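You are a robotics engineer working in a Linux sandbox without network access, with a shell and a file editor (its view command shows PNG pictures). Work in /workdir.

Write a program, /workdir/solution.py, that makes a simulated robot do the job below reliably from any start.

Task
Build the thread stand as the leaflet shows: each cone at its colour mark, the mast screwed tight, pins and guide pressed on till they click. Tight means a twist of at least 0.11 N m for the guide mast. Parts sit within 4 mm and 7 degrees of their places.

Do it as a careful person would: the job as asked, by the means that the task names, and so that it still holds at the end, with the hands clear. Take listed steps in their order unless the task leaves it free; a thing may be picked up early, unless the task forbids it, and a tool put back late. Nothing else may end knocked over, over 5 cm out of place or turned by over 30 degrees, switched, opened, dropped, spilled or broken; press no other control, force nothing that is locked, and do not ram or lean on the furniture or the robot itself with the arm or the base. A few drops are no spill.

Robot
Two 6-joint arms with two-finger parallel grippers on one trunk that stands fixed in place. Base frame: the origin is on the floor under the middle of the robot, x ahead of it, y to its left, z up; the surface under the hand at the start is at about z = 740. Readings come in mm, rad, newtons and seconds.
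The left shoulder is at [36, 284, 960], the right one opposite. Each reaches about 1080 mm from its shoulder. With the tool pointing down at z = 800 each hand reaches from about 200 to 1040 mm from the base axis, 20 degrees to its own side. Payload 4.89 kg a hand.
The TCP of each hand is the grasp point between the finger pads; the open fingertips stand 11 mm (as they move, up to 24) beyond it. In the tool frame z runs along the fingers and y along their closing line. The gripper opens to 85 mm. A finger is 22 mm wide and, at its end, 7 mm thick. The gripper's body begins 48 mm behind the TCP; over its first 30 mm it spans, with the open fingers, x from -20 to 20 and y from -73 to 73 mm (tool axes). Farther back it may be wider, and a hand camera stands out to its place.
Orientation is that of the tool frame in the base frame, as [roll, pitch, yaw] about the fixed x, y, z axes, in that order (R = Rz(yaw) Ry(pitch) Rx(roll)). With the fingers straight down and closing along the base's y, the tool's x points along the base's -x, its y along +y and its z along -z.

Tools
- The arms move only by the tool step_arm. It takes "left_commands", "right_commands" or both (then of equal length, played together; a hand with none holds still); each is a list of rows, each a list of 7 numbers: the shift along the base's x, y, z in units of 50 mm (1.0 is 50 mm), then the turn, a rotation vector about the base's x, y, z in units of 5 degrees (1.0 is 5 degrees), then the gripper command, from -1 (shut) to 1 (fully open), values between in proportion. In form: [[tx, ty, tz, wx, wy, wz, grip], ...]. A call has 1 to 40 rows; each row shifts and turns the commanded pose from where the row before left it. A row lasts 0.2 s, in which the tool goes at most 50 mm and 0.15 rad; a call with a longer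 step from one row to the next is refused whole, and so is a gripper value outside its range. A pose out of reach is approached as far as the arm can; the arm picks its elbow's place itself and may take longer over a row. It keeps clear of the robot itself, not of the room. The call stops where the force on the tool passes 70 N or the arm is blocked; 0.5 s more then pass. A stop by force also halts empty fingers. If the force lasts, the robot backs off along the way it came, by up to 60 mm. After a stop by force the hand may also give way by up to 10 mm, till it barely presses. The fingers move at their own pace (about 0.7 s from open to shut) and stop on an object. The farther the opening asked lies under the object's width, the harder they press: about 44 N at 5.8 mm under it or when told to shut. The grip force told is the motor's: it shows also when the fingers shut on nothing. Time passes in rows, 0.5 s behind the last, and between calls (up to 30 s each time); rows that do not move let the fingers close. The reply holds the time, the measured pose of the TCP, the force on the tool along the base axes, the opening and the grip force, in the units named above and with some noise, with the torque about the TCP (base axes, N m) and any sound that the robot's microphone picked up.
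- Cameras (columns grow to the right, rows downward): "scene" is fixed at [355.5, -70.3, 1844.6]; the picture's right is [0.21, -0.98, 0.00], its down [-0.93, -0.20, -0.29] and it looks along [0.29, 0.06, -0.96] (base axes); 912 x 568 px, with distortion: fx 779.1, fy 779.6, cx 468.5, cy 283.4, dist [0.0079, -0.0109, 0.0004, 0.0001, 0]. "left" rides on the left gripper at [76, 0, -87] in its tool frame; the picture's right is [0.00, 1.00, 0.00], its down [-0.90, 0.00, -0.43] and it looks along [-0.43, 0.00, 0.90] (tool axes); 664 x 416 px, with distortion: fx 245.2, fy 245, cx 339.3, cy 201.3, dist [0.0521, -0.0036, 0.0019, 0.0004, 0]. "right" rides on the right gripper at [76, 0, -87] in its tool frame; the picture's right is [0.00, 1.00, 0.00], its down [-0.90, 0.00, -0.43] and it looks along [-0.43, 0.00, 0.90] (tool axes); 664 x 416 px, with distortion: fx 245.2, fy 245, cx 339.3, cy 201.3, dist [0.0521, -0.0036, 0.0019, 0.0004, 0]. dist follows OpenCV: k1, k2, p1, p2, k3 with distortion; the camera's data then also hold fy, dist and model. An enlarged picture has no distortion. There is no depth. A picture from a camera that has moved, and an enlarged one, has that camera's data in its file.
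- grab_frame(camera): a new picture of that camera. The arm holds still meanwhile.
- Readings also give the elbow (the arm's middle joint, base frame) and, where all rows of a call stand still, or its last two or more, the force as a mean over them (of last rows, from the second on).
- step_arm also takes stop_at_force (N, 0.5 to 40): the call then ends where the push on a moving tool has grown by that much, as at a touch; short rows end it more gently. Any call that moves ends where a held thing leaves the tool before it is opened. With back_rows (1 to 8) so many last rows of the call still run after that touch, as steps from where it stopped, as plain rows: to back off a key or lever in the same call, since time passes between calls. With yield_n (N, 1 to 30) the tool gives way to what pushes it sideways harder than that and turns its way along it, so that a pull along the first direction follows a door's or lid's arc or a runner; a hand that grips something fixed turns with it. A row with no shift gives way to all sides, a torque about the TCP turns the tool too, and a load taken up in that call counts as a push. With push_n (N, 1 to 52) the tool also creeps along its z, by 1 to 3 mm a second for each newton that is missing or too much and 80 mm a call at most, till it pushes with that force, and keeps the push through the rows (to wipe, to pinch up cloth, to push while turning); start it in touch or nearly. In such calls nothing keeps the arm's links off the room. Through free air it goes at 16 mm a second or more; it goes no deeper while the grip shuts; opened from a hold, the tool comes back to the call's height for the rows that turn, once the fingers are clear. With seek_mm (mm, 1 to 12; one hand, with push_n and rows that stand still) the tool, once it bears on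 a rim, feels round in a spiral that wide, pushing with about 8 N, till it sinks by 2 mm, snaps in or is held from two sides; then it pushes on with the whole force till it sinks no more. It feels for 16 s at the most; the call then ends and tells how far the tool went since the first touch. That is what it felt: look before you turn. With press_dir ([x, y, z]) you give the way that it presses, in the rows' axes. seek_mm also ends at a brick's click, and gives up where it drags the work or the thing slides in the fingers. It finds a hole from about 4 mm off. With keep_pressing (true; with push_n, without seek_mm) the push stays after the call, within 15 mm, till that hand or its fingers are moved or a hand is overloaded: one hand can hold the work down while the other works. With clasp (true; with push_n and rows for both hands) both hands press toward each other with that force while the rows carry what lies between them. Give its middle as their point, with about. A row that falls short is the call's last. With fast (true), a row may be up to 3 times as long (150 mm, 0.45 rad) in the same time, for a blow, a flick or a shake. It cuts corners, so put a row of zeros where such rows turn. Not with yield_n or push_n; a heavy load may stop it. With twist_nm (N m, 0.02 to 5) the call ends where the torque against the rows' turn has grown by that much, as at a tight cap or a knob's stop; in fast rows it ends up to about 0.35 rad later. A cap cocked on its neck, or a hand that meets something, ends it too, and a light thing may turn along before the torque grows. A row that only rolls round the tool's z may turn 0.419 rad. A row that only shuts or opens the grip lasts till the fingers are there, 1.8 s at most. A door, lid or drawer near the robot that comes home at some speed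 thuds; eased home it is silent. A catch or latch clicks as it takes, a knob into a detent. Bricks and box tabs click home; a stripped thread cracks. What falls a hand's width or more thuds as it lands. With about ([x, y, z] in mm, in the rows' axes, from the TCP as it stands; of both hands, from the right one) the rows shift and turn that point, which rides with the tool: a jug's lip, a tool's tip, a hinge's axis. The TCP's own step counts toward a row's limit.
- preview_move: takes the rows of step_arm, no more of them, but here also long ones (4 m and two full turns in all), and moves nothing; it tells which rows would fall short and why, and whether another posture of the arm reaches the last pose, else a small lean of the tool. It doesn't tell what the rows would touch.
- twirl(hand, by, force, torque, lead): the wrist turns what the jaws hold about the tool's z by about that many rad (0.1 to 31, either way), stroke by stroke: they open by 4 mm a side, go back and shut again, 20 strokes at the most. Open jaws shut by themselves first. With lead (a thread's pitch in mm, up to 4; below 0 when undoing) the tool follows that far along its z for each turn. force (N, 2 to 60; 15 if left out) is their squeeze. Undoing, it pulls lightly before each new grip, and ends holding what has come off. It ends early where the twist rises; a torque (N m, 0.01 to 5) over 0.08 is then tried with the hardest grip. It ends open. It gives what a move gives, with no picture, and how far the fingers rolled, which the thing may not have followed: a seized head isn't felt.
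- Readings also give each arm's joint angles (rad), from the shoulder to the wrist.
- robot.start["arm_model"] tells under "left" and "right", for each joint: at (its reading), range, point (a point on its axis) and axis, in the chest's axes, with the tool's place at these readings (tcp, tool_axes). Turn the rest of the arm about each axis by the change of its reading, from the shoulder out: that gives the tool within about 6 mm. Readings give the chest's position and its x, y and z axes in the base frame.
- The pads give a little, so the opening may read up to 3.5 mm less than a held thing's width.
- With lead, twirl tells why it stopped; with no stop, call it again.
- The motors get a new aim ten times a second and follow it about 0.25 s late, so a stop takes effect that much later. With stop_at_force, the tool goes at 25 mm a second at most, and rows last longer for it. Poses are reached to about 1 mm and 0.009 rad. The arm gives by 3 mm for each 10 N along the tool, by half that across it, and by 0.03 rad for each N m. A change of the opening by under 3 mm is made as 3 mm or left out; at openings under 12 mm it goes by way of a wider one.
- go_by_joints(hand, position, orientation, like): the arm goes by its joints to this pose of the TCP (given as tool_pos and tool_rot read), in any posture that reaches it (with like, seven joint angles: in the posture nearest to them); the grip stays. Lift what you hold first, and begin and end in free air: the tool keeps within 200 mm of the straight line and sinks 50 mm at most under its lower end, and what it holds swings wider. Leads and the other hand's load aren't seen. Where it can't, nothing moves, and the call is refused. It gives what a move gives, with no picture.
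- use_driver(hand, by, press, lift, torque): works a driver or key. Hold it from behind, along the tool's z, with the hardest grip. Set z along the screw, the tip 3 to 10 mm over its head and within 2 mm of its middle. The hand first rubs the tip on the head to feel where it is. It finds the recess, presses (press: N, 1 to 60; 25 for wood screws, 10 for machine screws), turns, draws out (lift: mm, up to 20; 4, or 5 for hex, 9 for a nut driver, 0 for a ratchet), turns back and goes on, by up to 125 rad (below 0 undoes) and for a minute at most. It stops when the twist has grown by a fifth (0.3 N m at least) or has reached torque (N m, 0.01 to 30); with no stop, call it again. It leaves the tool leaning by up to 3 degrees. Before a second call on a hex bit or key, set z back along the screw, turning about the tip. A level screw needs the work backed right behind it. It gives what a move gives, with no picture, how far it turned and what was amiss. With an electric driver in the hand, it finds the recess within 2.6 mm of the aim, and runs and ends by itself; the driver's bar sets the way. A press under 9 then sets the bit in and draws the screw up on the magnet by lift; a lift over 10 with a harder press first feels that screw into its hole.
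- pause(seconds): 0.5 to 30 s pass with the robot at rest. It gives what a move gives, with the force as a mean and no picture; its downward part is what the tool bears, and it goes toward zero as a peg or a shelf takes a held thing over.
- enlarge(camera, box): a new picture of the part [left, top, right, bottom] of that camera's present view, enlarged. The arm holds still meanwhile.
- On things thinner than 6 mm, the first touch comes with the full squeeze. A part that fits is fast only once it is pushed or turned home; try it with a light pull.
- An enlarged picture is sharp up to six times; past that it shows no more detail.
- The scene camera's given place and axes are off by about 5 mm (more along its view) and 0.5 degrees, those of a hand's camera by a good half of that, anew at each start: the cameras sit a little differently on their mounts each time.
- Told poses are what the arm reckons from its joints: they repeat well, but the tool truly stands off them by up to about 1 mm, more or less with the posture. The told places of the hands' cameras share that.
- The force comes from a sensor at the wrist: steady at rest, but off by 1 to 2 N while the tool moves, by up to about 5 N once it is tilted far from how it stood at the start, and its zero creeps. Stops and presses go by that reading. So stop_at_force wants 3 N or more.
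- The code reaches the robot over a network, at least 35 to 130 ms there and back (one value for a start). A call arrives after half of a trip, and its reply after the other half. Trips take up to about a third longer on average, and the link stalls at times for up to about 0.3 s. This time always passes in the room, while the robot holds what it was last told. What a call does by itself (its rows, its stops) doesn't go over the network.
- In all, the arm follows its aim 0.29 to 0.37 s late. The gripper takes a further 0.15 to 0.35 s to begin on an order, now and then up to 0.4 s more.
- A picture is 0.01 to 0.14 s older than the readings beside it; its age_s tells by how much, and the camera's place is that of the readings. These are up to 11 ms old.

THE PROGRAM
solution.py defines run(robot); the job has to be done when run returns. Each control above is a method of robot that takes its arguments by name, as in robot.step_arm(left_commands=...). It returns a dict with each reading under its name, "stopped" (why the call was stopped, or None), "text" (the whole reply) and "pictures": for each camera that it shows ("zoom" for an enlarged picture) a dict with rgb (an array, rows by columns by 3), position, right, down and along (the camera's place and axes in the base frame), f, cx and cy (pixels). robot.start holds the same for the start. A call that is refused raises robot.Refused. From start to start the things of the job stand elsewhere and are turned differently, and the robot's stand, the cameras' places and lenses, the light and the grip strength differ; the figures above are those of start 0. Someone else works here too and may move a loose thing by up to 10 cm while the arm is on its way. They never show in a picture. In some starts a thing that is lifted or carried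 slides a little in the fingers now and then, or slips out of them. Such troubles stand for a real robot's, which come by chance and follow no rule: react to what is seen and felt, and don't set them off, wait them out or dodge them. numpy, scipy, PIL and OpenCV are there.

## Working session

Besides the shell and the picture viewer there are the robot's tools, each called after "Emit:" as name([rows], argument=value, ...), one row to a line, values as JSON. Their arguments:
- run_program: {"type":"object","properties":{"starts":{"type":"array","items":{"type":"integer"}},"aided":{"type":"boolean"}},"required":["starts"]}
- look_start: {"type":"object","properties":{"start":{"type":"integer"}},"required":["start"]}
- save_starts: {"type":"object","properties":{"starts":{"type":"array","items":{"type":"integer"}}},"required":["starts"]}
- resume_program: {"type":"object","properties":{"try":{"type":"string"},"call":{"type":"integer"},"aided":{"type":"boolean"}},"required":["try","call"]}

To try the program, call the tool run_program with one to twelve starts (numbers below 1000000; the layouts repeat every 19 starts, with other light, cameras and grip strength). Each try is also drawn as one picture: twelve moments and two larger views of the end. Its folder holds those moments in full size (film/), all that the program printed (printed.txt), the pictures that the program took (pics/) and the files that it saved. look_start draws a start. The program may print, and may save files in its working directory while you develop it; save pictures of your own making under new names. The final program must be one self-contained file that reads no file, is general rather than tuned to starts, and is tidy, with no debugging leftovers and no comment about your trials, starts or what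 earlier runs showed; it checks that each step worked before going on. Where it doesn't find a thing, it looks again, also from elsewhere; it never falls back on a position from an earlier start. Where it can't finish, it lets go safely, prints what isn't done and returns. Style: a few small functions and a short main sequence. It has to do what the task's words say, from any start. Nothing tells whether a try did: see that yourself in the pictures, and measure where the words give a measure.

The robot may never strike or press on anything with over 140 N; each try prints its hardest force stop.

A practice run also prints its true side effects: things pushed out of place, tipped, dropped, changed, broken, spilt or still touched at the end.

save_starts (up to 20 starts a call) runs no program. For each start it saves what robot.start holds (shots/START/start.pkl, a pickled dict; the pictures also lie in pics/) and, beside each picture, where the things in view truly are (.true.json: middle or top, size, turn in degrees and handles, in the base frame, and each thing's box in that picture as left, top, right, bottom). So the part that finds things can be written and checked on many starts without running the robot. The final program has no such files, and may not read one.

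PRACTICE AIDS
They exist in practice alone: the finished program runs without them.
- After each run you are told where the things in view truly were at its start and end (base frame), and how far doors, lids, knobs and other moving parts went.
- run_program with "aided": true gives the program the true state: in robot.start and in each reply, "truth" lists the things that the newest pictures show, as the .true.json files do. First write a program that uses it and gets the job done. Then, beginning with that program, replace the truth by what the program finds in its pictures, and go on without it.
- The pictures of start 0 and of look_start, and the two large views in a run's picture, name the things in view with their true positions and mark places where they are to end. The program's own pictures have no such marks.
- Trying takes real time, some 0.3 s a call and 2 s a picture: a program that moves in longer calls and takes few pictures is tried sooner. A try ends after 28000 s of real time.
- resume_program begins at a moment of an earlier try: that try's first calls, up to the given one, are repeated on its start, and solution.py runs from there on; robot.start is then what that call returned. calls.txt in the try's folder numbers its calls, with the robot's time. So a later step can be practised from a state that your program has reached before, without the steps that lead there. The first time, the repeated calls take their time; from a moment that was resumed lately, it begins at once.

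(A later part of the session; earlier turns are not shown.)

```bash
cd /workdir/dev; cat p1_see.py
```

```text
"""Builds the thread stand: pins, dishes, pads, holders, mast, cones and guide, in the leaflet's order.

Lengths are in mm and angles in degrees. A thing's place is the middle of its underside.
A hand's pose is (x, y, z, yaw, tilt, roll); with no tilt and roll the fingers point straight down.
"""
from dataclasses import dataclass, field
from functools import cached_property
from itertools import product

import cv2
import numpy as np
from scipy.optimize import least_squares
from scipy.spatial.transform import Rotation

TABLE_Z, PLATE_Z = 740.0, 761.0
UP = np.array([0.0, 0.0, 1.0])
RANDOM = np.random.default_rng(0)


class Trouble(Exception):
    """A step did not work."""


def turn(yaw):
    return Rotation.from_euler("z", yaw, degrees=True)


def spun(points, yaws):
    """The points turned about z by each of the yaws: an array of yaws by points by 3."""
    angle = np.radians(yaws)[:, None]
    cos, sin, (x, y, z) = np.cos(angle), np.sin(angle), np.asarray(points, float).T
    return np.stack([cos * x - sin * y, sin * x + cos * y, z + 0 * cos], -1)


def apart(a, b):
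    """The level distance between two places."""
    return float(np.hypot(a[0] - b[0], a[1] - b[1]))


def wrapped(angle):
    return (angle + 180) % 360 - 180


@dataclass(eq=False)
class Thing:
    kind: str
    place: np.ndarray
    rot: Rotation = field(default_factory=Rotation.identity)
    score: float = 1.0
    colour: str = ""

    @property
    def yaw(self):
        return self.rot.as_euler("ZYX", degrees=True)[0]

    def at(self, points):
        return self.place + self.rot.apply(points)


# ---------------------------------------------------------------- what the things look like

TABLE, FELT, WOOD, YELLOW, RED, BLUE, DARK, PALE, OTHER = (1 << bit for bit in range(9))
GREY, THREAD = DARK | PALE, YELLOW | RED | BLUE
SOLID = FELT | WOOD | THREAD | GREY | OTHER
COLOURS = {"yellow": YELLOW, "red": RED, "blue": BLUE}
HOLES = np.array([[0, 95, 21], [0, 0, 21], [0, -95, 21]], float)
MARKS = HOLES + [-43, 0, 0.3]
STUD = np.array([72, 0, 21], float)
RACK_PINS, RACK_MAST = [[75, 0, 6], [27, 0, 6], [-21, 0, 6]], [-75, 0, 6]


def grid(xs, ys, zs):
    return np.array(list(product(xs, ys, zs)), float)


def ring(radii, z, count=12):
    return spun(grid(radii, [0], [z]), np.arange(count) * 360 / count).reshape(-1, 3)


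def around(points, radius):
    return (np.asarray(points)[:, None] + ring([radius], 0, 4)).reshape(-1, 3)


# Each kind is a list of tests (points, colours they should show). The first list is laid out with x pointing
# away from the camera, the second is tried at each of the yaws.
PATTERNS = {
    "dish": ([(grid([0], [17], [5]), DARK), (ring([35, 40], 5), TABLE), (ring([14, 20, 26], 7), DARK)], [], []),
    "pad": ([(grid([0], [16], [8]), FELT), (ring([12, 17, 22], 8), FELT), (ring([31, 36], 4), TABLE)], [], []),
    "holder": ([(grid([0], [0], [40]), GREY), (grid([-16, 0, 16], [-28, 28], [20]), TABLE), (ring([11], 40), PALE),
                (ring([3], 40, 6), DARK), (np.r_[grid([-28], [-9, 9], [0]), grid([26], [-9, 9], [40])], TABLE),
                (np.r_[grid([-19], [-6, 6], [2]), grid([0], [-17, 17], [4, 16])], SOLID)], [], []),
    "cone": ([(grid([0], [0], [110]), GREY), (grid([0], [-19, 19], [20, 45, 70, 90]), THREAD),
              (ring([4, 9], 110, 8), GREY), (grid([-22], [-8, 0, 8], [14]), THREAD),
              (np.r_[grid([0], [-35, 35], [10, 50, 90]), grid([-36], [-10, 10], [0])], TABLE | FELT | WOOD | GREY)],
             [], []),
    "guide": ([(grid([0], [0], [26]), GREY), (ring([24], 13), TABLE), (ring([9], 26, 8), GREY)],
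              [(grid([-45], [0], [8]), GREY), (grid([-71], [-60, 60], [8]), GREY), (grid([-75, -67], [-80, -60, -30, 30, 60, 80], [8]), GREY),
               (grid([-86, -56], [-100, -70, -40, 40, 70, 100], [6]), TABLE)],
              np.arange(-180, 180, 3)),
    "rack": ([(grid([0], [20], [26]), WOOD), (ring([27], 26), WOOD | PALE)],
             [(grid([98], [0], [26]), WOOD), (grid([-98, 98], [-26, 0, 26], [26]), WOOD),
              (grid([-116, 116], [-20, 0, 20], [13]), TABLE | GREY), (grid([-50, 0, 50], [-26, 26], [26]), WOOD),
              (grid([-90, -30, 30, 90], [-46, 46], [13]), TABLE | GREY)],
             np.arange(-180, 0, 2)),
    "plate": ([(grid([0], [0], [21]), GREY), (ring([24], 21, 6), PALE), (ring([43], 21, 24), PALE | THREAD)],
              [(MARKS[1:2], THREAD), (around(MARKS, 3), THREAD), (around(HOLES, 2), DARK),
               (np.r_[around(HOLES, 13), grid([30, 80], [-125, -50, 50, 125], [21])], PALE)],
              np.arange(-20, 21, 2)),
    "leaflet": ([(grid([6], [0], [8]), GREY), (ring([14], 0, 8), TABLE | GREY), (grid([-12], [-4, 4], [0]), TABLE)],
                [(grid([6], np.arange(-200, 201, 40), [8]), GREY), (grid([-7], np.arange(-200, 201, 40), [0]), TABLE),
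                 (grid([6], [-222, 222], [4]), TABLE), (grid([6], [-200, 200], [8]), GREY)],
                np.arange(-20, 21, 1)),
}

# Edges: level circles (x, y, z, radius, side), where side 1 shows only toward the camera and -1 only away from it,
# and the flanks of round shafts (low z, its radius, high z, its radius).
OUTLINES = {
    "hole": ([(0, 0, 0, 6.2, 0)], []),
    "mark": ([(0, 0, 0, 7.8, 0)], []),
    "stud": ([(0, 0, 8, 3.2, 0), (0, 0, 0, 4, 1)], []),
    "pin": ([(0, 0, 105, 4, 0), (0, 0, 0, 6, 1)], [(2, 6, 98, 6)]),
    "mast": ([(0, 0, 190, 5.4, 0), (0, 0, 188, 7, 0), (0, 0, 0, 10.8, 1), (0, 0, 34, 10.8, 1)], [(50, 7, 186, 7)]),
    "dish": ([(0, 0, 9.6, 29, 0), (0, 0, 9.6, 27, 0), (0, 0, 0.4, 29, 1), (0, 0, 0.4, 6.9, -1), (0, 0, 3.3, 6.9, 1)], []),
    "pad": ([(0, 0, 8, 25.5, 0), (0, 0, 0, 25.5, 1), (0, 0, 0, 7, -1), (0, 0, 8, 7, 0)], []),
    "holder": ([(0, 0, 40, 6.75, 0), (0, 0, 40, 14.1, 0), (0, 0, 0, 21.7, 1), (0, 0, 3, 21.7, 1)], []),
    "cone": ([(0, 0, 110, 11, 0), (0, 0, 110, 13, -1), (0, 0, 100, 14.2, 1), (0, 0, 99.5, 19.8, 0)], [(15, 28, 92, 22)]),
    "guide": ([(0, 0, 25.8, 13, 0), (0, 0, 2, 13, 1), (-71, 0, 11, 3, 0), (-71, 95, 11, 3, 0), (-71, -95, 11, 3, 0)], []),
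}

# The room that a thing takes: boxes with rounded corners (x, y, half length, half width, corner radius, height).
BULK = {
    "pin": [(0, 0, 0, 0, 6, 105)], "mast": [(0, 0, 0, 0, 7, 190), (0, 0, 0, 0, 11, 34)],
    "dish": [(0, 0, 0, 0, 29, 10)], "pad": [(0, 0, 0, 0, 26, 8)], "holder": [(0, 0, 0, 0, 22, 40)],
    "cone": [(0, 0, 0, 0, 29, 60), (0, 0, 0, 0, 24, 110)],
    "guide": [(0, 0, 0, 0, 13, 26), (-35, 0, 35, 7, 0, 12), (-71, 0, 9, 105, 0, 12)],
    "rack": [(0, 0, 93, 23, 12, 26)],
    "leaflet": [(120 + z / 2, 0, 120, 212, 0, z + 28) for z in range(0, 280, 28)],
    # The plate is fixed to the table, so it also tells where the walls are and the strip of stores along the back one.
    "plate": [(18.5, 0, 73.5, 140, 0, 21), (665, 0, 300, 900, 0, 110), (760, 0, 300, 900, 0, 2000),
              (0, -925, 1500, 300, 0, 2000)],
}


# ---------------------------------------------------------------- seeing

def fingertip(opening):
    """How far the fingertips stand beyond the TCP."""
    return np.interp(opening, [0, 30, 50, 60, 70, 85], [24, 23.8, 21.3, 19.1, 16.5, 11.3])


class View:
    """A hand camera's picture. mount corrects the camera's told pose: its shift and turn, then the arm's shift."""

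    def __init__(self, picture, tool_place, tool_rot, opening, mount):
        self.picture, self.tool_place, self.tool_rot, self.opening = picture, tool_place, tool_rot, opening
        self.told = Rotation.from_matrix([picture["right"], picture["down"], picture["along"]]).as_matrix()
        self.focal = np.array([picture["f"], picture.get("fy", picture["f"])])
        self.centre = np.array([picture["cx"], picture["cy"]])
        self.lens = np.array(picture.get("dist", np.zeros(5)), float)
        self.size = np.array(picture["rgb"].shape[1::-1])
        self.remount(mount)

    def remount(self, mount):
        self.place = self.picture["position"] + mount[:3] @ self.told + mount[6:9]
        self.axes = Rotation.from_rotvec(mount[3:6], degrees=True).as_matrix() @ self.told
        return self

    def pixels(self, points):
        local = (points - self.place) @ self.axes.T
        x, y = (np.clip(local[..., i] / np.maximum(local[..., 2], 1e-3), -2, 2) for i in (0, 1))
        (k1, k2, p1, p2, k3), r2 = self.lens, x * x + y * y
        gain = 1 + r2 * (k1 + r2 * (k2 + r2 * k3))
        bent = [x * gain + 2 * p1 * x * y + p2 * (r2 + 2 * x * x), y * gain + 2 * p2 * x * y + p1 * (r2 + 2 * y * y)]
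        return np.stack(bent, -1) * self.focal + self.centre

    def behind_hand(self, points, margin=0.0):
        """Whether the fingers or the palm hide these points."""
        to_tool = self.tool_rot.as_matrix()
        eye, ray = (self.place - self.tool_place) @ to_tool, (points - self.place) @ to_tool
        hidden = np.zeros(points.shape[:-1], bool)
        for x, end, gap in [(x, fingertip(self.opening), self.opening / 2) for x in (11, 0, -11)] + [(20, -46, -1)]:
            share = (x - eye[0]) / np.minimum(ray[..., 0], -1e-6)
            y, z = eye[1] + share * ray[..., 1], eye[2] + share * ray[..., 2]
            hidden |= (share < 1) & (z < end + margin) & (abs(y) > gap - margin)
        return hidden

    def shows(self, points):
        pixels = self.pixels(points)
        return ((pixels > 2) & (pixels < self.size - 3)).all(-1) & ~self.behind_hand(points, 1)

    @cached_property
    def logs(self):
        return np.log(cv2.GaussianBlur(np.float32(self.picture["rgb"]), (0, 0), 0.8) + 8)

    @cached_property
    def paint(self):
        """Each pixel's colour class, judged against the table's own colour; 0 where the hand is in the way."""
        slopes = (np.dstack(np.meshgrid(*map(np.arange, self.size))) - self.centre) / self.focal
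        slopes /= 1 + self.lens[0] * 0.85 * (slopes ** 2).sum(-1, keepdims=True)
        seen = ~self.behind_hand(self.place + 1000 * (slopes @ self.axes[:2] + self.axes[2]), 5)
        red, light, blue = self.logs[..., 0] - self.logs[..., 1], self.logs[..., 1], self.logs[..., 2] - self.logs[..., 1]
        green = -np.maximum(red, blue)
        glare = (light > np.log(255)) & (green > 0.04)
        table = seen & (green > 0.7 * np.percentile(green[seen], 85))
        red, blue = red - np.median(red[table]), blue - np.median(blue[table])
        table = seen & (abs(red) < 0.06) & (abs(blue) < 0.06)
        sums = [cv2.blur(np.float32(image), (121, 121)) for image in (light * table, table)]
        light = light - (sums[0] + 0.02 * np.median(light[table])) / (sums[1] + 0.02)
        grey = (red + blue > 0.1) & (red > 0.03) & (red < 0.36) & (blue > -0.06) & (blue < 0.36)
        rules = [((red > 0.6) & (blue > -0.15), RED), ((blue < -0.25) & (red > 0) & (red < -0.7 * blue), YELLOW),
                 ((red > 0.2) & (blue < -0.08), WOOD), ((blue > 0.36) & (red < 0.1), BLUE),
                 ((red < -0.17) & (blue < 0.05), FELT), (light < -0.9, DARK), (grey & glare, TABLE | PALE),
                 (grey, DARK * (light < -0.1) + PALE * (light > -0.4)), ((abs(red) < 0.17) & (abs(blue) < 0.17), TABLE)]
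        return np.pad(np.select(*zip(*rules), OTHER) * seen, 1).astype(np.uint16)

    def paint_at(self, points):
        pixels = np.clip(self.pixels(points) + 1.5, 0, self.size + 1).astype(int)
        return self.paint[pixels[..., 1], pixels[..., 0]]

    @cached_property
    def edges(self):
        """Edge strength with its doubled direction, from widely to finely blurred."""
        logs = cv2.GaussianBlur(self.logs, (0, 0), 1.0)
        dx, dy = cv2.Sobel(logs, cv2.CV_32F, 1, 0), cv2.Sobel(logs, cv2.CV_32F, 0, 1)
        doubled = np.dstack([(dx * dx - dy * dy).sum(-1), 2 * (dx * dy).sum(-1)])
        size = np.sqrt(np.linalg.norm(doubled, axis=-1, keepdims=True)) + 1e-6
        doubled /= size * (size + 4 * np.median(size))
        return {blur: cv2.GaussianBlur(doubled, (0, 0), blur) * np.float32(np.hypot(1, blur / 3)) for blur in (8, 4, 2, 1)}


def sift(view, tests, places, yaws, scores):
    """Multiplies the scores by the share of each test that holds, and keeps the poses that still may be right."""
    for points, colours in tests:
        paint = view.paint_at(places[:, None] + spun(points, yaws))
        seen = (paint > 0).sum(1)
        scores = scores * (paint & colours > 0).sum(1) / np.maximum(seen, 0.8 * len(points))
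        good = scores > 0.3
        places, yaws, scores = places[good], yaws[good], scores[good]
    return places, yaws, scores


def find(view, kind, area):
    """The things of this kind that stand on the table within area (x0, x1, y0, y1), the best match first."""
    facing, turned, tried = PATTERNS[kind]
    places = np.stack(np.meshgrid(np.arange(*area[:2], 3.0), np.arange(*area[2:], 3.0), TABLE_Z), -1).reshape(-1, 3)
    away = (places - view.place).T
    near = np.hypot(*away[:2]) < -1.4 * away[2]
    places, yaws, scores = sift(view, facing, places[near], np.degrees(np.arctan2(away[1], away[0]))[near], 1.0)
    if turned:
        places, yaws, scores = sift(view, turned, places.repeat(len(tried), 0), np.tile(tried, len(places)),
                                    scores.repeat(len(tried)))
    things = []
    while len(scores):
        best = scores.argmax()
        distance, swing = np.linalg.norm(places - places[best], axis=1), wrapped(yaws - yaws[best])
        peak = (distance < 15) & (scores > 0.9 * scores[best]) & ((abs(swing) < 15) | (not turned))
        yaw = yaws[best] + swing[peak].mean() if turned else 0
        things.append(Thing(kind, places[peak].mean(0), turn(yaw), scores[best]))
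        places, yaws, scores = places[distance > 45], yaws[distance > 45], scores[distance > 45]
    return things


def colour_at(views, points):
    paint = np.array([view.paint_at(points) for view in views])
    return max(COLOURS, key=lambda name: (paint == COLOURS[name]).sum())


def outline(kind, eye):
    """Points on the edges that a thing shows to an eye (in its own axes), and the edges' directions there."""
    circles, flanks = OUTLINES[kind]
    points, directions = [], []
    for x, y, z, radius, side in circles:
        out = ring([1], 0, 36)
        rim = [x, y, z] + radius * out
        shown = side * ((eye - rim) * out).sum(1) >= 0
        points.append(rim[shown])
        directions.append(np.cross(UP, out)[shown])
    for low, low_radius, high, high_radius in flanks:
        reach = np.hypot(*eye[:2])
        for sign in (-1, 1) if reach > 1.5 * low_radius else ():
            out = turn(sign * np.degrees(np.arccos(low_radius / reach))).apply([eye[0] / reach, eye[1] / reach, 0])
            points.append(np.linspace(out * low_radius + UP * low, out * high_radius + UP * high, 24))
            directions.append(np.gradient(points[-1], axis=0))
    return np.concatenate(points), np.concatenate(directions)


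def edge_meter(view, thing, changed, change, scale):
    """A function that tells how well the thing's outline, after changes near this one, lies on the view's edges."""
    now = changed(change)
    points, directions = outline(thing.kind, now.rot.inv().apply(view.place - now.place))
    points, directions = points * scale, directions * scale
    shown = view.shows(now.at(points))
    points, directions = points[shown], directions[shown]
    if len(points) < 6:
        return lambda changes, blur: np.zeros((len(changes), 0))
    pixels = view.pixels(now.at(points))
    along = (view.pixels(now.at(points + 0.1 * directions)) - pixels) @ [1, 1j]
    across = -along ** 2 / abs(along) ** 2
    slopes = np.array([view.pixels(changed(change + step).at(points)) - pixels for step in 0.01 * np.eye(6)]) / 0.01

    def meter(changes, blur):
        moved = np.float32(pixels + np.tensordot(changes - change, slopes, 1))
        found = cv2.remap(view.edges[blur], moved, None, cv2.INTER_LINEAR)
        return found[..., 0] * across.real + found[..., 1] * across.imag
    return meter


def fit(views, thing, spread, axes=Rotation.identity(), pivot=0.0, scale=1.0):
    """The thing with its outline laid on the views' edges. spread says how far it may be shifted along and turned
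    about the axes; it turns about the point at the height pivot."""
    middle = thing.at(UP * pivot)

    def changed(change):
        rot = Rotation.from_rotvec(axes.apply(change[3:] * spread[3:]), degrees=True) * thing.rot
        return Thing(thing.kind, middle + axes.apply(change[:3] * spread[:3]) - rot.apply(UP * pivot), rot,
                     colour=thing.colour)

    spread, best, cover = np.array(spread, float), np.zeros(6), np.eye(6)
    widest = spread[:3].max() * views[0].focal[0] / np.linalg.norm(middle - views[0].place) / 2
    for blur, first_count in ((8, 1500), (4, 300), (2, 300), (1, 300)):
        blur = max(level for level in (1, 2, 4, 8) if level <= max(1, min(blur, widest)))
        meters = [edge_meter(view, thing, changed, best, scale) for view in views]
        for count in (first_count, 300, 300, 300, 300):
            changes = np.r_[[best], RANDOM.multivariate_normal(best, cover, count)]
            found = np.hstack([meter(changes, blur) for meter in meters])
            scores = found.sum(1) / max(found.shape[1], 20)
            elite = changes[np.argsort(0.004 * (changes ** 2).sum(1) - scores)[:25]]
            cover = 0.3 * cover + (elite - elite[0]).T @ (elite - elite[0]) / 25
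            best = elite[0]
    fitted = changed(best)
    fitted.score = float(scores[0])
    return fitted


def calibrate(views, plate):
    """The camera's mount (see View) and the plate's yaw that make the views agree on the plate's holes and marks."""
    sightings = []
    for view in views:
        seen = (find(view, "plate", np.repeat(plate.place[:2], 2) + [-21, 21, -21, 21]) + [plate])[0]
        for kind, point in [("hole", hole) for hole in HOLES] + [("mark", mark) for mark in MARKS]:
            if view.shows(around([seen.at(point)], 14)).all():
                circle = fit([view], Thing(kind, seen.at(point)), [2.5, 2.5, 0, 0, 0, 0])
                if circle.score > 0.35:
                    sightings.append((view, point, view.pixels(circle.place)))

    def misses(unknown):
        for view in views:
            view.remount(unknown[:9])
        placed = Thing("plate", plate.place, turn(unknown[9]))
        return np.r_[np.ravel([view.pixels(placed.at(point)) - pixel for view, point, pixel in sightings]),
                     unknown * 0.15 / [3, 3, 3, 0.5, 0.5, 0.5, 8, 8, 1, 5]]

    if len(sightings) < 12:
        raise Trouble("too little of the base plate shows")
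    solved = least_squares(misses, np.zeros(10), loss="cauchy", f_scale=0.3)
    log("calib", len(sightings), solved.x, np.percentile(abs(solved.fun), [50, 90]).round(2).tolist())  #DBG
    return solved.x[:9], solved.x[9]
```

```bash
cd /workdir/dev; cat p0_log.py p2_move.py
```

```text
# DBG-BEGIN
import time as _time
np.set_printoptions(suppress=True, precision=1, linewidth=200, floatmode="fixed")
_L = {"f": None, "bench": None, "notes": []}
def _fmt(a):
    import re
    return re.sub(r"np\.float\d\d|array|, dtype=\w+", "", " ".join(str(x) for x in a)).replace("  ", " ").replace("[ ", "[")
def log_start(bench):
    _L["f"] = open("log.txt", "w"); _L["bench"] = bench
def log(*a):
    t = max(arm.reply["time_s"] for arm in _L["bench"].arms) if _L["bench"] else 0
    line = f"{t:6.1f} " + _fmt(a)
    if _L["f"]: _L["f"].write(line + "\n"); _L["f"].flush()
    else: print(line)
    if a[0] == "TROUBLE": _L["notes"].append(line)
def log_reply(arm, steps, options):
    r = arm.reply
    if r.get("heard") or (r["stopped"] and "stop_at_force" not in options):
        log("   reply", arm.side, r.get("heard"), r["stopped"], arm.pose, arm.reading("ft_force"), arm.reading("opening"), arm.reading("grip_force"))
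_NAMES = {"pin": "spool pin", "dish": "spool dish", "pad": "felt pad", "holder": "cone holder", "cone": "thread cone", "mast": "guide mast", "guide": "thread guide"}
def log_truth(reply, thing):
    import os
    c = [t for t in reply.get("truth") or [] if _NAMES.get(thing.kind, "?") in t["name"]]
    if c:
        mid = thing.at(UP * BULK[thing.kind][-1 if thing.kind == "cone" else 0][5] / 2)
        t = min(c, key=lambda t: np.linalg.norm(t["centre"] - mid))
        log("   truth", thing.kind, t["centre"] - mid + _L["bench"].arms[0].mount[6:], "tilt", t["tilt"], "yaw", t["yaw"])
def log_end():
    log("END cpu", round(_time.process_time()))
    print("\n".join(_L["notes"][:8]))
# DBG-END


# ---------------------------------------------------------------- moving

DOWN = Rotation.from_euler("y", 180, degrees=True)
HAND_CAMERA = np.array([76, 0, -87])


def rotation(poses):
    return Rotation.from_euler("ZYX", np.asarray(poses)[..., 3:] * [1, -1, 1], degrees=True) * DOWN


def raised(poses, height):
    return np.asarray(poses, float) + [0, 0, height, 0, 0, 0]


def waypoints(start, corners, step, swing):
    """The poses along straight legs, at most step mm and swing degrees apart; each corner comes twice."""
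    poses = [start]
    for corner in corners:
        change = corner - poses[-1]
        if abs(change).max() > 1e-6:
            count = int(np.ceil(max(np.linalg.norm(change[:3]) / step, abs(change[3:]).sum() / swing)))
            poses += list(np.linspace(poses[-1], corner, count + 1)[len(poses) == 1:])
    return np.array(poses)


def hand_balls(opening):
    """Balls (x, y, z, radius) that fill the hand, in the tool's axes."""
    tip, half = fingertip(opening), opening / 2
    groups = [(grid([-6, 6], [-half - 4, half + 4], [tip - 6, tip - 18, tip - 30]), 6.5),
              (grid([0], [-half - 16, half + 16], [tip - 50]), 16), (grid([0], [-half - 10, -20, 20, half + 10], [-68]), 21),
              (grid([0], [-22, 22], [-92]), 23), (grid([0], [0], [-132, -180]), 41), (grid([81], [0], [-99]), 22),
              (grid([48], [0], [-115]), 17), (grid([-42], [-12, 12], [-95, -112]), 16)]
    return np.array([[*point, radius] for points, radius in groups for point in points])


def blocks_of(things):
    """The things' boxes as rows (x, y, yaw, half length, half width, corner radius, top)."""
    return np.array([[*thing.at([x, y, 0])[:2], np.radians(thing.yaw), length, width, radius, thing.place[2] + height]
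                     for thing in things for x, y, length, width, radius, height in BULK[thing.kind]]).reshape(-1, 7)


def clearance(centres, radii, blocks):
    """For each row of balls, the least gap to the blocks and (fingers aside) to the table."""
    x, y, yaw, length, width, radius, top = np.float32(blocks.T)
    dx, dy, above = (np.float32(centres[..., i, None]) - middle for i, middle in enumerate((x, y, top)))
    beside = np.hypot(np.maximum(abs(dx * np.cos(yaw) + dy * np.sin(yaw)) - length, 0),
                      np.maximum(abs(dy * np.cos(yaw) - dx * np.sin(yaw)) - width, 0)) - radius
    gaps = np.where((beside > 0) & (above > 0), np.hypot(beside, above), np.maximum(beside, above)).min(-1)
    return (np.where(radii > 10, np.minimum(gaps, centres[..., 2] - TABLE_Z), gaps) - radii).min(-1)


class Arm:
    """One arm with its hand and camera. held is the thing in its jaws, in the tool's axes."""

    def __init__(self, robot, side):
        self.robot, self.side, self.sign = robot, side, 1 if side == "left" else -1
        self.reply, self.mount, self.held = robot.start, np.zeros(9), None
        self.base = np.add(robot.start["chest position"], robot.start["arm_model"][side]["point"][0])
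        self.jaws = 85.0

    def reading(self, name):
        return np.array(self.reply[f"{self.side}_{name}"])

    @property
    def rot(self):
        return Rotation.from_euler("xyz", self.reading("tool_rot"))

    @property
    def place(self):
        return self.reading("tool_pos") + self.mount[6:]

    @property
    def pose(self):
        yaw, pitch, roll = (self.rot * DOWN).as_euler("ZYX", degrees=True)
        joints = np.degrees(self.reading("joint angles"))
        wound = self.sign * (joints[6] - joints[0])
        return np.r_[self.place, wound + wrapped(yaw - wound), -pitch, roll]

    @property
    def load(self):
        """The held thing in the base frame."""
        return Thing(self.held.kind, self.place + self.rot.apply(self.held.place), self.rot * self.held.rot,
                     self.held.score, self.held.colour)

    @load.setter
    def load(self, thing):
        self.held = Thing(thing.kind, self.rot.inv().apply(thing.place - self.place), self.rot.inv() * thing.rot,
                          thing.score, thing.colour)

    def links(self, poses):
        """Points along the wrist and the forearm at these poses, and whether each pose is within reach."""
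        along = rotation(poses).apply(UP)
        wrist = poses[:, :3] - 242 * along
        away = (wrist - self.base)[:, :2] @ [1, 1j]
        pan = np.angle(away) + self.sign * np.arcsin(134 / np.maximum(abs(away), 134))
        out = np.c_[np.cos(pan), np.sin(pan), 0 * pan]
        across = np.cross(UP, out)
        onward = np.cross(along, across)
        knee = wrist - 100 * onward / np.linalg.norm(onward, axis=1, keepdims=True)
        forearm = knee + self.sign * 134 * across
        stretch = ((forearm - self.base) * out).sum(1) + 1j * (forearm - self.base)[:, 2]
        rise = np.angle(stretch) + np.arccos(np.clip((425 ** 2 + abs(stretch) ** 2 - 392 ** 2) / (850 * abs(stretch)), -1, 1))
        elbow = self.base + 425 * (np.cos(rise)[:, None] * out + np.sin(rise)[:, None] * UP)
        reached = (abs(stretch) < 809) & (abs(stretch) > 230) & (abs(poses[:, 3] - np.degrees(pan)) < 167)
        points = [wrist, knee, (knee + forearm) / 2, *np.linspace(forearm, elbow, 5)]
        return np.stack(points, 1), reached

    def room(self, poses, blocks, opening=None, loaded=False):
        """The least gap between the arm (with its load, if loaded) and the blocks at each pose; -100 out of reach."""
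        poses = np.atleast_2d(poses)
        balls = hand_balls(self.jaws if opening is None else opening)
        if loaded and self.held:
            skin = [[x + dx * (length + radius), y + dy * (width + radius), z]
                    for x, y, length, width, radius, height in BULK[self.held.kind]
                    for dx, dy in ((1, 0), (-1, 0), (0, 1), (0, -1), (0, 0.5), (0, -0.5)) for z in (0, height / 2)]
            balls = np.r_[balls, np.c_[self.held.at(skin), np.full(len(skin), 2)]]
        links, reached = self.links(poses)
        hand = poses[:, None, :3] + balls[:, :3] @ rotation(poses).as_matrix().transpose(0, 2, 1)
        gaps = np.full(len(poses), -100.0)
        gaps[reached] = clearance(np.hstack([hand, links])[reached], np.r_[balls[:, 3], [54] * links.shape[1]], blocks)
        return gaps

    def play(self, steps, **options):
        """Runs steps (shift in mm, turn in degrees) and returns how many were left when the call stopped, and why."""
        rows = [[*(step[:3] / 50), *(step[3:] / 5), self.jaws / 42.5 - 1] for step in np.array(steps, float)]
        self.reply = self.robot.step_arm(**{self.side + "_commands": np.array(rows).tolist()}, **options)
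        log_reply(self, steps, options)  #DBG
        return self.reply["stopped"]

    def follow(self, corners, step=45, **options):
        """Goes through these poses; returns why it stopped short, if it did."""
        poses = waypoints(self.pose, corners, step, 8)
        turns = rotation(poses)
        steps = np.c_[np.diff(poses[:, :3], axis=0), (turns[1:] * turns[:-1].inv()).as_rotvec(degrees=True)] \
            if len(poses) > 1 else []
        for first in range(0, len(steps), 40):
            if self.play(steps[first:first + 40], **options):
                return self.reply["stopped"]

    def shift(self, by, step=45, **options):
        count = max(1, int(np.ceil(np.linalg.norm(by) / step)))
        return self.play([[*(np.array(by) / count), 0, 0, 0]] * count, **options)

    def grip(self, opening):
        self.jaws = opening
        self.play(np.zeros((1, 6)))

    def view(self, picture):
        return View(picture, self.place, self.rot, float(self.reading("opening")), self.mount)

    def look(self):
        self.last_view = self.view(self.robot.grab_frame(camera=self.side)["pictures"][self.side])
        return self.last_view

    def zoom(self, thing, margin=8):
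        """An enlarged view of the thing's outline and a margin (mm) round it."""
        start = self.robot.start
        then = Rotation.from_euler("xyz", start[self.side + "_tool_rot"])
        lens = View(start["pictures"][self.side], None, None, None, self.mount * ([1] * 6 + [0] * 3))
        points = around(thing.at(outline(thing.kind, thing.rot.inv().apply(self.place - thing.place))[0]), margin)
        pixels = lens.pixels(start[self.side + "_tool_pos"] + (then * self.rot.inv()).apply(points - self.place))
        low, high = np.clip([pixels.min(0), pixels.max(0)], 0, lens.size)
        size = lens.size * np.clip(((high - low) / lens.size).max(), 1 / 6, 1)
        corner = np.clip((low + high - size) / 2, 0, lens.size - size)
        reply = self.robot.enlarge(camera=self.side, box=np.int32(np.r_[corner, corner + size]).tolist())
        log_truth(reply, thing)  #DBG
        return self.view(reply["pictures"]["zoom"])
```

```bash
cd /workdir/dev; cat p3_job.py
```

```text
# ---------------------------------------------------------------- the bench

COUNTS = {"dish": 3, "pad": 3, "holder": 3, "cone": 3, "guide": 1, "rack": 1, "leaflet": 1}
SURVEY = [(-90, 350), (40, 350), (190, 350), (190, 0), (-50, 0), (-90, -350), (40, -350), (190, -350)]


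def viewpoints(spot, distances, yaws, tilts):
    """Poses from which the hand's camera has the spot in the clear upper part of its picture."""
    poses = np.array([[0, 0, distance, yaw, tilt, 0] for distance in distances for yaw in yaws for tilt in tilts], float)
    poses[:, :3] = spot - rotation(poses).apply(HAND_CAMERA + poses[:, 2:3] * [-0.17, 0, 0.985])
    return poses


class Bench:
    """What is known to stand on the table, and the arms' ways among it."""

    def __init__(self, robot):
        self.arms = Arm(robot, "left"), Arm(robot, "right")
        self.plate, self.things, self.fitted, self.marks = None, [], [], []
        self.racked = [Thing("pin", np.array(place, float)) for place in RACK_PINS] + [Thing("mast", np.array(RACK_MAST, float))]
        self.mapped = False

    def loose(self, kind=None, colour=""):
        racked = [Thing(part.kind, rack.at(part.place), rack.rot, rack.score)
                  for rack in self.things if rack.kind == "rack" for part in self.racked]
        return [thing for thing in self.things + racked if kind in (None, thing.kind) and colour in ("", thing.colour)]

    def forget(self, thing):
        racks = [rack for rack in self.things if rack.kind == "rack"]
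        self.racked = [part for part in self.racked if not racks or apart(racks[0].at(part.place), thing.place) > 20]
        self.things = [other for other in self.things if other.kind != thing.kind or apart(other.place, thing.place) > 25]

    def rest(self, arm):
        return np.array([400, arm.sign * max(350, 420 + arm.sign * self.plate.place[1] if self.plate else 0), 1100, 0, 0, 0])

    def blocks(self, arm, but=None):
        """All that this arm has to keep off while the other one rests, but for the things on the axis of but."""
        things = [thing for thing in self.loose() + self.fitted
                  if but is None or thing.kind == "rack" or apart(thing.place, but.place) > 20]
        other = self.arms[arm.side == "left"]
        extra = [[*self.rest(other)[:2], 0, 0, 0, 110, 2000]] + [[0, 0, 0, 2000, 2000, 0, 950]] * (not self.mapped)
        return np.r_[blocks_of(things + [self.plate] * bool(self.plate)), extra]

    def park(self, arm):
        if abs(arm.pose - self.rest(arm)).max() > 10:
            self.travel(arm, self.rest(arm), alone=True)

    def travel(self, arm, goal, alone=False):
        """Takes the hand and its load to the goal by the best of some ways over and round what stands there."""
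        if not alone:
            self.park(self.arms[arm.side == "left"])
        blocks = self.blocks(arm)
        for _ in range(6):
            start, ways = arm.pose, []
            for height, back in [(0, 0), *product(range(880, 1121, 40), (0, 70, 140))]:
                ends = np.array([start, goal], float)
                inward = arm.base[:2] - ends[:, :2]
                ends[:, :2] += back * inward / np.linalg.norm(inward, axis=1, keepdims=True)
                ends[:, 2] = np.maximum(ends[:, 2], height)
                if height and height < min(start[2], goal[2]):
                    continue
                poses = waypoints(start, [*ends, goal], 25, 12)
                gaps = arm.room(poses, blocks, loaded=True)
                risk = (np.maximum(30 - gaps, 0) ** 2).sum() / 2
                ways.append((risk + np.linalg.norm(np.diff(poses[:, :3], axis=0), axis=1).sum(), gaps[1:].min(initial=30), ends))
                if risk < 50:
                    break
            _, gap, ends = min(ways, key=lambda way: way[0])
            log("way", ends[0] - start, goal, round(gap)) if gap < 12 else None  #DBG
            if gap < min(0, arm.room(start, blocks, loaded=True)[0] - 1):
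                raise Trouble("no clear way")
            stopped = arm.follow([*ends, goal])
            if not stopped:
                return
            if "left the tool" not in stopped:
                raise Trouble(stopped)
            check_hold(arm)
        raise Trouble("the arm keeps stopping")

    def look_at(self, arm, spot, distances, yaws, tilts):
        """A view of the spot from the first of the viewpoints that is clear and within reach, if there is one."""
        poses = viewpoints(spot, distances, yaws, tilts)
        poses = poses[arm.room(poses, self.blocks(arm)) > 25]
        if len(poses):
            self.travel(arm, poses[0])
            return arm.look()

    def notice(self, view):
        """Brings the list of loose things up to date with a view."""
        x, y = self.plate.place[:2]
        for thing in [thing for thing in self.things if thing.kind != "leaflet"]:
            _, _, _, width, radius, height = BULK[thing.kind][-1 if thing.kind == "cone" else 0]
            if np.mean(view.paint_at(thing.at(ring([0.6 * (width + radius)], height))) == TABLE) > 0.75:
                log("gone", thing.kind, thing.place)  #DBG
                self.things.remove(thing)
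        for kind, count in COUNTS.items():
            if sum(thing.kind == kind for thing in self.fitted) == count or kind == "leaflet" and self.loose(kind):
                continue
            for thing in find(view, kind, (x + (150 if kind == "leaflet" else -230), x + 360, y - 610, y + 610)):
                if kind == "cone":
                    thing.colour = colour_at([view], thing.at(ring([17], 60)))
                on_plate = (abs(self.plate.rot.inv().apply(thing.place - self.plate.at([18, 0, 0]))[:2]) < [80, 150]).all()
                done = thing.colour and thing.colour in [other.colour for other in self.fitted]
                if thing.score > (0.75 if count == 1 else 0.62) and not on_plate and not done:
                    same = [other for other in self.things if (other.kind, other.colour) == (kind, thing.colour)
                            and apart(other.place, thing.place) < (130 if count == 1 or thing.colour else 30)]
                    log("new", kind, thing.colour, thing.place, round(thing.score, 2)) if self.mapped and not any(apart(o.place, thing.place) < 20 for o in same) else None  #DBG
                    self.things = [other for other in self.things if other not in same] + [thing]
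                    if count == 1:
                        break

    def missing(self):
        return [kind for kind, count in COUNTS.items() if sum(t.kind == kind for t in self.things + self.fitted) < count]

    def survey(self, yaw=0):
        """Looks over the whole table from above."""
        for dx, dy in SURVEY:
            view = self.look_at(self.arms[dy < 0], self.plate.at([dx, dy, 0]), (365, 400), [yaw], (0, 8, 16, 24))
            if view:
                self.notice(view)
        log("survey", self.missing(), [(t.kind[0] + t.colour[:1], *np.int32(t.place[:2]).tolist()) for t in self.things])  #DBG

    def find_plate(self):
        for arm, spot in product(self.arms, ((700, 0), (580, 0), (820, 0), (700, 200), (700, -200))):
            view = self.look_at(arm, np.r_[spot, TABLE_Z], (400, 440), [0], (0, 10, 20))
            plates = find(view, "plate", (300, 1100, -500, 500)) if view else []
            if plates and plates[0].score > 0.7:
                self.plate = plates[0]
                return
        raise Trouble("the base plate is not to be seen")

    def calibrate(self, arm):
        """Finds from views of the plate how the hand's camera sits, and reads the colour marks."""
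        views = [self.look_at(arm, self.plate.at([-20, 0, 21]), (235, 275, 315), [yaw], range(tilt, 33, 8))
                 for yaw, tilt in ((70, 0), (0, 24), (0, -16), (-70, 0))]
        views = [view for view in views if view]
        arm.mount, yaw = calibrate(views, self.plate)
        self.plate.rot = turn(yaw)
        self.marks = [colour_at(views, self.plate.at(mark + ring([2, 4], 0))) for mark in MARKS]
        for view in views:
            self.notice(view)


# ---------------------------------------------------------------- taking and fitting a part

@dataclass
class Part:
    heights: tuple  # where above its underside the jaws may take it, the best first
    depth: float  # how far beyond the TCP that point lies
    wide: float  # the opening that goes round it
    shut: float  # the opening asked for to hold it
    width: float  # the opening read while it is held
    socket: str  # what it goes into or onto
    seat: float  # how high above the plate its underside ends


PARTS = {
    "pin": Part((70, 81, 92), 5, 36, 0, 12, "hole", -14.5),
    "dish": Part((5,), 17, 78, 0, 58, "pin", 0),
    "pad": Part((4.5,), 19, 72, 42, 42, "pin", 3.5),
    "holder": Part((25,), 15, 66, 0, 39, "pin", 11.5),
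    "mast": Part((150, 165), 5, 40, 0, 14, "stud", 0),
    "cone": Part((86,), 12, 72, 0, 45, "pin", 12),
    "guide": Part((16,), 12, 50, 0, 26, "mast", 172),
}
SOCKET_TOPS = {"hole": 0, "stud": 8, "pin": 105, "mast": 190}
YAWS = np.arange(-195, 196, 15.0)
TILTS = (0, 8, 16, 24, 32)
PECKS = [(0, 0), (1, 0), (-1, 0), (0, 1), (0, -1), (1, 1), (-1, -1), (1, -1), (-1, 1), (2, 0), (-2, 0)]


@dataclass
class Site:
    """Where a part goes: the socket as last seen, and the part as it is to end."""
    socket: Thing
    home: Thing

    @property
    def entry(self):
        return self.socket.at(UP * SOCKET_TOPS[self.socket.kind])

    @property
    def release(self):
        """How low the part's underside is taken; flat rings slide the rest, as the palm would meet the pin."""
        return max(self.home.place[2], self.entry[2] - (58 if self.home.kind in ("dish", "pad") else 99))


def site_of(bench, kind, station):
    part = PARTS[kind]
    foot = bench.plate.at(STUD if kind in ("mast", "guide") else HOLES[station])
    sockets = [thing for thing in bench.fitted if thing.kind == part.socket and apart(thing.place, foot) < 20]
    return Site((sockets + [Thing(part.socket, foot)])[0],
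                Thing(kind, foot + UP * part.seat, bench.plate.rot, colour=bench.marks[station] if kind == "cone" else ""))


def grasps(thing, height, tilt, yaws):
    """The poses that have the thing between the jaws, with the fingertips just off the table."""
    part = PARTS[thing.kind]
    poses = np.array([[0, 0, 0, yaw, tilt, 0] for yaw in yaws], float)
    poses[:, :3] = thing.at(UP * height) - rotation(poses).apply(UP * part.depth)
    corner = fingertip(part.width) * np.cos(np.radians(tilt)) + 11 * np.sin(np.radians(abs(tilt)))
    poses[:, 2] = np.maximum(poses[:, 2], TABLE_Z + 2 + corner)
    return poses


def carrying(held, place, yaws):
    """The poses with these yaws that stand the held thing upright at the place."""
    upright = held.rot.inv()
    yaw, pitch, roll = (upright * DOWN).as_euler("ZYX", degrees=True)
    offsets = spun([-upright.apply(held.place)], np.subtract(yaws, yaw))[:, 0]
    return np.c_[place + offsets, yaws, np.tile([-pitch, roll], (len(yaws), 1))]


def peeking(held, site, yaws):
    """Poses just over the site from which the camera sees the socket past the held thing."""
    poses = carrying(held, site.entry + UP * 22, yaws)
    poses[:, :3] += spun([[BULK[held.kind][0][4] + 4, 24 * (held.kind == "guide"), 0]], yaws)[:, 0]
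    return poses


def best_approach(bench, arm, held, site):
    """The merit of the best yaw for taking the held thing to the site, and that yaw."""
    yaws = YAWS
    if held.kind == "guide":
        yaws = np.array([site.home.yaw + (held.rot.inv() * DOWN).as_euler("ZYX", degrees=True)[0]])
    room = arm.room(carrying(held, np.r_[site.entry[:2], site.release], yaws), bench.blocks(arm, site.socket), PARTS[held.kind].wide)
    merits = np.where(arm.links(raised(peeking(held, site, yaws), 8))[1] & (room > 2), np.minimum(room, 20), -100) - 0.03 * abs(yaws)
    return merits.max(), yaws[merits.argmax()]


def best_grasp(bench, thing, site, arms):
    """The arm and the pose that take the thing with the most room, both here and at its site."""
    part, options = PARTS[thing.kind], []
    for arm, height, tilt in product(arms, part.heights, TILTS):
        yaws = YAWS
        if thing.kind == "guide":
            yaws = thing.yaw + np.add.outer([-360, 0, 360], [-20, -10, 0, 10, 20]).ravel()
        cost = 0.25 * tilt + 0.3 * (height - part.heights[0]) + 3 * (abs(arm.pose - bench.rest(arm)).max() < 10)
        if options and 40 - cost < max(option[0] for option in options):
            continue
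        poses = grasps(thing, height, tilt, yaws)
        room = arm.room(poses, bench.blocks(arm, thing), part.wide)
        merits = np.where(arm.links(raised(poses, 60))[1] & (room > 2), np.minimum(room, 20), -100)
        merits -= 0.015 * abs(yaws) + 0.015 * abs(yaws - arm.pose[3]) + 0.2 * abs(wrapped(yaws - thing.yaw)) * (thing.kind == "guide")
        for best in np.argsort(-merits)[:5 if thing.kind == "guide" else 1]:
            to_tool = rotation(poses[best]).inv()
            held = Thing(thing.kind, to_tool.apply(thing.place - poses[best, :3]), to_tool * thing.rot)
            options.append((merits[best] + best_approach(bench, arm, held, site)[0] - cost, arm, poses[best]))
    merit, arm, pose = max(options, key=lambda option: option[0])
    log("grasp", thing.kind, arm.side, pose, round(merit))  #DBG
    if merit < -50:
        raise Trouble(f"no arm can take the {thing.kind} to its place")
    return arm, pose


def check_hold(arm):
    if abs(arm.reading("opening") - PARTS[arm.held.kind].width) > 5 or arm.reading("grip_force") < 1:
        kind, arm.held = arm.held.kind, None
        raise Trouble(f"the {kind} is not in the jaws")


def come_over(bench, site):
    """Brings a hand over a part for the site, going after it if it has been moved; returns arm, grasp and part."""
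    kind, colour = site.home.kind, site.home.colour
    near, arms = bench.plate.place if kind != "pin" else None, bench.arms
    for yaw in (0, 0, 0, 35, 35, -35, -35):
        if not bench.loose(kind, colour):
            bench.survey(yaw)
            continue
        thing = min(bench.loose(kind, colour), key=lambda thing: 0 if near is None else apart(thing.place, near) - 300 * thing.score)
        arm, pose = best_grasp(bench, thing, site, arms)
        arm.jaws = PARTS[kind].wide
        top = thing.place[2] + BULK[kind][-1 if kind == "cone" else 0][5]
        bench.travel(arm, raised(pose, max(60, top + 38 - pose[2])))
        bench.notice(arm.look())
        near = thing.place
        again = [other for other in bench.loose(kind, colour) if apart(other.place, near) < 15]
        if again:
            seen = fit([arm.zoom(again[0], 14)], again[0], [3, 3, 0, 0.4 * (kind in ("pin", "mast")), 0.4 * (kind in ("pin", "mast")), 2.5 * (kind == "guide")])
            log("seen", seen.place, seen.place - near, round(seen.score, 2))  #DBG
            height = pose[2] + rotation(pose).apply(UP * PARTS[kind].depth)[2] - thing.place[2]
            pose = grasps(seen, height, pose[4], [pose[3] + wrapped(seen.yaw - thing.yaw) * (kind == "guide")])[0]
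            if seen.score < 0.3:
                bench.forget(seen) if kind not in ("pin", "mast") else bench.survey(yaw)
            elif arm.room(pose, bench.blocks(arm, seen))[0] > 1:
                return arm, pose, seen
    raise Trouble(f"no {colour} {kind} is to be found")


def pick(bench, site):
    """Takes a part for the site and lifts it; returns the arm that holds it."""
    arm, pose, thing = come_over(bench, site)
    part = PARTS[thing.kind]
    top = thing.place[2] + BULK[thing.kind][-1 if thing.kind == "cone" else 0][5]
    arm.follow([raised(pose, max(0, top + 30 - pose[2]))])
    arm.follow([pose], step=8, stop_at_force=8)
    seen = fit([arm.zoom(thing)], thing, [1.5, 1.5, 0, 0, 0, 0])
    log("low", arm.pose - pose, seen.place - thing.place, round(seen.score, 2))  #DBG
    if abs(arm.place - pose[:3]).max() > 3 or seen.score < 0.25:
        raise Trouble(f"the {thing.kind} is not between the jaws")
    arm.grip(part.shut)
    arm.load = seen
    arm.held.place[1] -= arm.held.at(UP * (part.heights[0]))[1]
    bench.forget(seen)
    arm.origin = seen
    arm.shift(UP * 30, step=10)
    arm.shift(UP * 25)
    check_hold(arm)
    return arm


def measure_load(arm):
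    """Measures where the held thing sits in the jaws."""
    part, load = PARTS[arm.held.kind], arm.load
    scale = np.array([1, 1, 1.0])
    if load.kind == "pad":
        load.rot = load.rot * turn((load.rot.inv() * arm.rot * DOWN).as_euler("ZYX", degrees=True)[0])
        scale = np.array([1, (part.shut + 2) / 51, 1])
    view = arm.zoom(load, 14)
    axes = turn(arm.pose[3])
    fits = [fit([view], load, np.array([1, 0.6, 1, 0.7, 1, 1.0 * (load.kind == "guide")]) * spread, axes, part.heights[0], scale)
            for spread in (1, 4)]
    seen = fits[int(fits[1].score > fits[0].score + 0.05)]
    log("held", [(axes.inv().apply(f.place - load.place), axes.inv().apply((f.rot * load.rot.inv()).as_rotvec(degrees=True)), round(f.score, 2)) for f in fits])  #DBG
    check_hold(arm)
    if seen.score > 0.25:
        arm.load = seen


def aim(arm, place):
    """Brings the held thing's underside to the place, as closely as the arm can be set."""
    for _ in range(4):
        miss = place - arm.load.place
        if abs(miss[:2]).max() < 0.55 and abs(miss[2]) < 1.5:
            return
        arm.shift(miss)


def enter(bench, arm, site):
    """Starts the held part into or onto its socket: it aims by eye, and taps round that aim if the part is stopped."""
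    lead = 1.4 if arm.held.kind == "mast" else 2.8
    for _ in range(3):
        yaws = [best_approach(bench, arm, arm.held, site)[1]]
        bench.travel(arm, peeking(arm.held, site, yaws)[0])
        socket = fit([arm.zoom(site.socket)], site.socket, [0.8, 0.8, 0, 0, 0, 0])
        log("socket", socket.place - site.socket.place, round(socket.score, 2))  #DBG
        if socket.score > 0.35 and socket.kind != "stud":
            site.socket.place = socket.place
        measure_load(arm)
        if arm.held.kind == "guide":
            yaws = [best_approach(bench, arm, arm.held, site)[1]]
        arm.follow([carrying(arm.held, site.entry + UP * height, yaws)[0] for height in (18, 3)])
        for peck in PECKS:
            aim(arm, site.entry + turn(yaws[0]).apply([*peck, 3]))
            arm.shift(UP * (site.entry[2] - 5 - arm.load.place[2]), step=1, stop_at_force=3)
            log("peck", peck, turn(yaws[0]).inv().apply(arm.load.place - site.entry), arm.reading("ft_force"))  #DBG
            check_hold(arm)
            if arm.load.place[2] < site.entry[2] - lead:
                return
            arm.shift(UP * (site.entry[2] + 3 - arm.load.place[2]))
        arm.shift(UP * 15)
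    raise Trouble(f"the {arm.held.kind} does not go on")


def is_fast(arm):
    """Whether the held thing stays where it is under a light pull."""
    arm.play(np.zeros((2, 6)))
    before = arm.reading("ft_force")[2]
    arm.play([[0, 0, 1, 0, 0, 0]] * 3 + [[0] * 6] * 2)
    pull = before - arm.reading("ft_force")[2]
    log("pull", before, arm.reading("ft_force"))  #DBG
    fast = arm.reading("ft_force")[2] < arm.hanging - 3
    arm.shift(UP * -3)
    return fast


def press_home(arm, site):
    for force in (35, 45, 50):
        arm.play(np.zeros((8, 6)), push_n=force, press_dir=[0, 0, -1])
        log("press", arm.load.place - site.home.place, arm.reply.get("heard"), arm.reading("ft_force"))  #DBG
        if is_fast(arm):
            return
    raise Trouble(f"the {site.home.kind} does not click home")


def slide_down(arm, site):
    for _ in range(3):
        stopped = arm.shift(UP * (site.release - 1 - arm.load.place[2]), step=5, stop_at_force=5)
        if not stopped or "left the tool" not in stopped:
            break
    log("slid", arm.load.place[2] - site.release, arm.reading("ft_force"), arm.reading("opening"))  #DBG


def catch_thread(arm):
    for _ in range(4):
        about = (arm.load.place - arm.place).tolist()
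        arm.play([[0, 0, 0, 0, 0, -7.5]] * 8, push_n=6, press_dir=[0, 0, -1], about=about)
        if is_fast(arm):
            return
    raise Trouble("the mast does not catch its thread")


def let_go(arm, top):
    """Opens the jaws and raises the fingers over the height top."""
    arm.grip(PARTS[arm.held.kind].wide)
    arm.held = None
    arm.shift(UP * max(10, top + 42 - arm.place[2]), step=25)


def tighten(bench, mast):
    """Takes the mast from straight above and turns it till it resists with well over the twist asked for."""
    poses = {arm: grasps(mast, 154, 0, [0])[0] for arm in bench.arms}
    arm = min(bench.arms, key=lambda arm: apart(arm.base, mast.place) + 500 * (not arm.links(poses[arm][None])[1][0]) + 100 * (arm.place[0] < 450))
    arm.jaws = 40
    bench.travel(arm, grasps(mast, 154, 16, [0])[0] + [0, 0, 70, 0, 0, 0])
    seen = fit([arm.zoom(mast)], mast, [0.3, 0.3, 1.5, 0.5, 0.5, 0])
    log("mast", arm.side, seen.place - mast.place, seen.rot.as_rotvec(degrees=True), round(seen.score, 2))  #DBG
    arm.follow([grasps(seen, 154, 16, [0])[0], grasps(seen, 154, 0, [0])[0]], step=10)
    tight = 0
    for _ in range(8):
        arm.reply = arm.robot.twirl(hand=arm.side, by=10, force=30, torque=0.2, lead=1.25)
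        log("twirl", arm.pose, arm.reply["stopped"], arm.reply.get("fingers rolled"), arm.reading("wrist_torque"))  #DBG
        tight = tight + 1 if "twist" in (arm.reply["stopped"] or "") else 0
        if tight == 2:
            break
    arm.grip(40)
    arm.follow([grasps(seen, 154, 0, [0])[0], raised(grasps(seen, 154, 16, [0])[0], 70)], step=25)
    if tight < 2:
        raise Trouble("the mast does not come tight")
    return arm


def confirm(bench, arm, site):
    """Checks in a picture that the part sits at its place, and notes it."""
    seen = fit([arm.zoom(site.home, 14)], site.home, [0.8, 0.8, 2, 0.5, 0.5, 2 * (site.home.kind == "guide")])
    log("CONFIRM", site.home.kind, seen.place - site.home.place, (seen.rot * site.home.rot.inv()).as_rotvec(degrees=True), round(seen.score, 2))  #DBG
    bench.fitted.append(site.home)


def install(bench, site):
    kind = site.home.kind
    arm = pick(bench, site)
    arm.hanging = arm.reading("ft_force")[2]
    enter(bench, arm, site)
    if kind in ("pin", "guide"):
        press_home(arm, site)
    elif kind == "mast":
        catch_thread(arm)
    else:
        slide_down(arm, site)
    let_go(arm, max(site.entry[2], site.home.place[2] + BULK[kind][-1 if kind == "cone" else 0][5]))
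    if kind == "mast":
        bench.fitted.append(site.home)
        arm = tighten(bench, Thing("mast", site.home.place + UP * 5))
        bench.fitted.pop()
    confirm(bench, arm, site)


def give_up_load(bench):
    """Puts a part that is still in a hand back where it was taken, and raises the hands."""
    for arm in bench.arms:
        if arm.held:
            arm.shift(UP * 20)
            yaws = [arm.pose[3]]
            bench.travel(arm, carrying(arm.held, arm.origin.place + UP * 50, yaws)[0])
            arm.shift(UP * -51, step=4, stop_at_force=5)
            let_go(arm, arm.origin.place[2] + BULK[arm.held.kind][-1 if arm.held.kind == "cone" else 0][5])
        elif arm.place[2] < 900:
            arm.grip(max(arm.jaws, 50))
            arm.shift(UP * 60)


STEPS = [*product(["pin", "dish", "pad", "holder"], range(3)), ("mast", 1), *product(["cone"], range(3)), ("guide", 1)]


def prepare(bench):
    bench.find_plate()
    for yaw in (0, 35, -35):
        if bench.missing():
            bench.survey(yaw)
    bench.mapped = True
    for arm in bench.arms[::-1]:
        bench.calibrate(arm)
    log("marks", bench.marks, bench.plate.place)  #DBG


def run(robot):
    bench, steps = Bench(robot), list(STEPS)
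    log_start(bench)  #DBG
    try:
        prepare(bench)
        failures = 0
        while steps:
            try:
                log("==", steps[0])  #DBG
                install(bench, site_of(bench, *steps[0]))
                steps, failures = steps[1:], 0
            except Trouble as trouble:
                log("TROUBLE", trouble)  #DBG
                failures += 1
                give_up_load(bench)
                if failures == 3:
                    raise
                bench.survey()
    except (Trouble, robot.Refused) as trouble:
        print(f"Stopped: {trouble}. Not done: " + ", ".join(kind for kind, _ in steps))
    for arm in bench.arms:
        bench.park(arm)
    log_end()  #DBG
```

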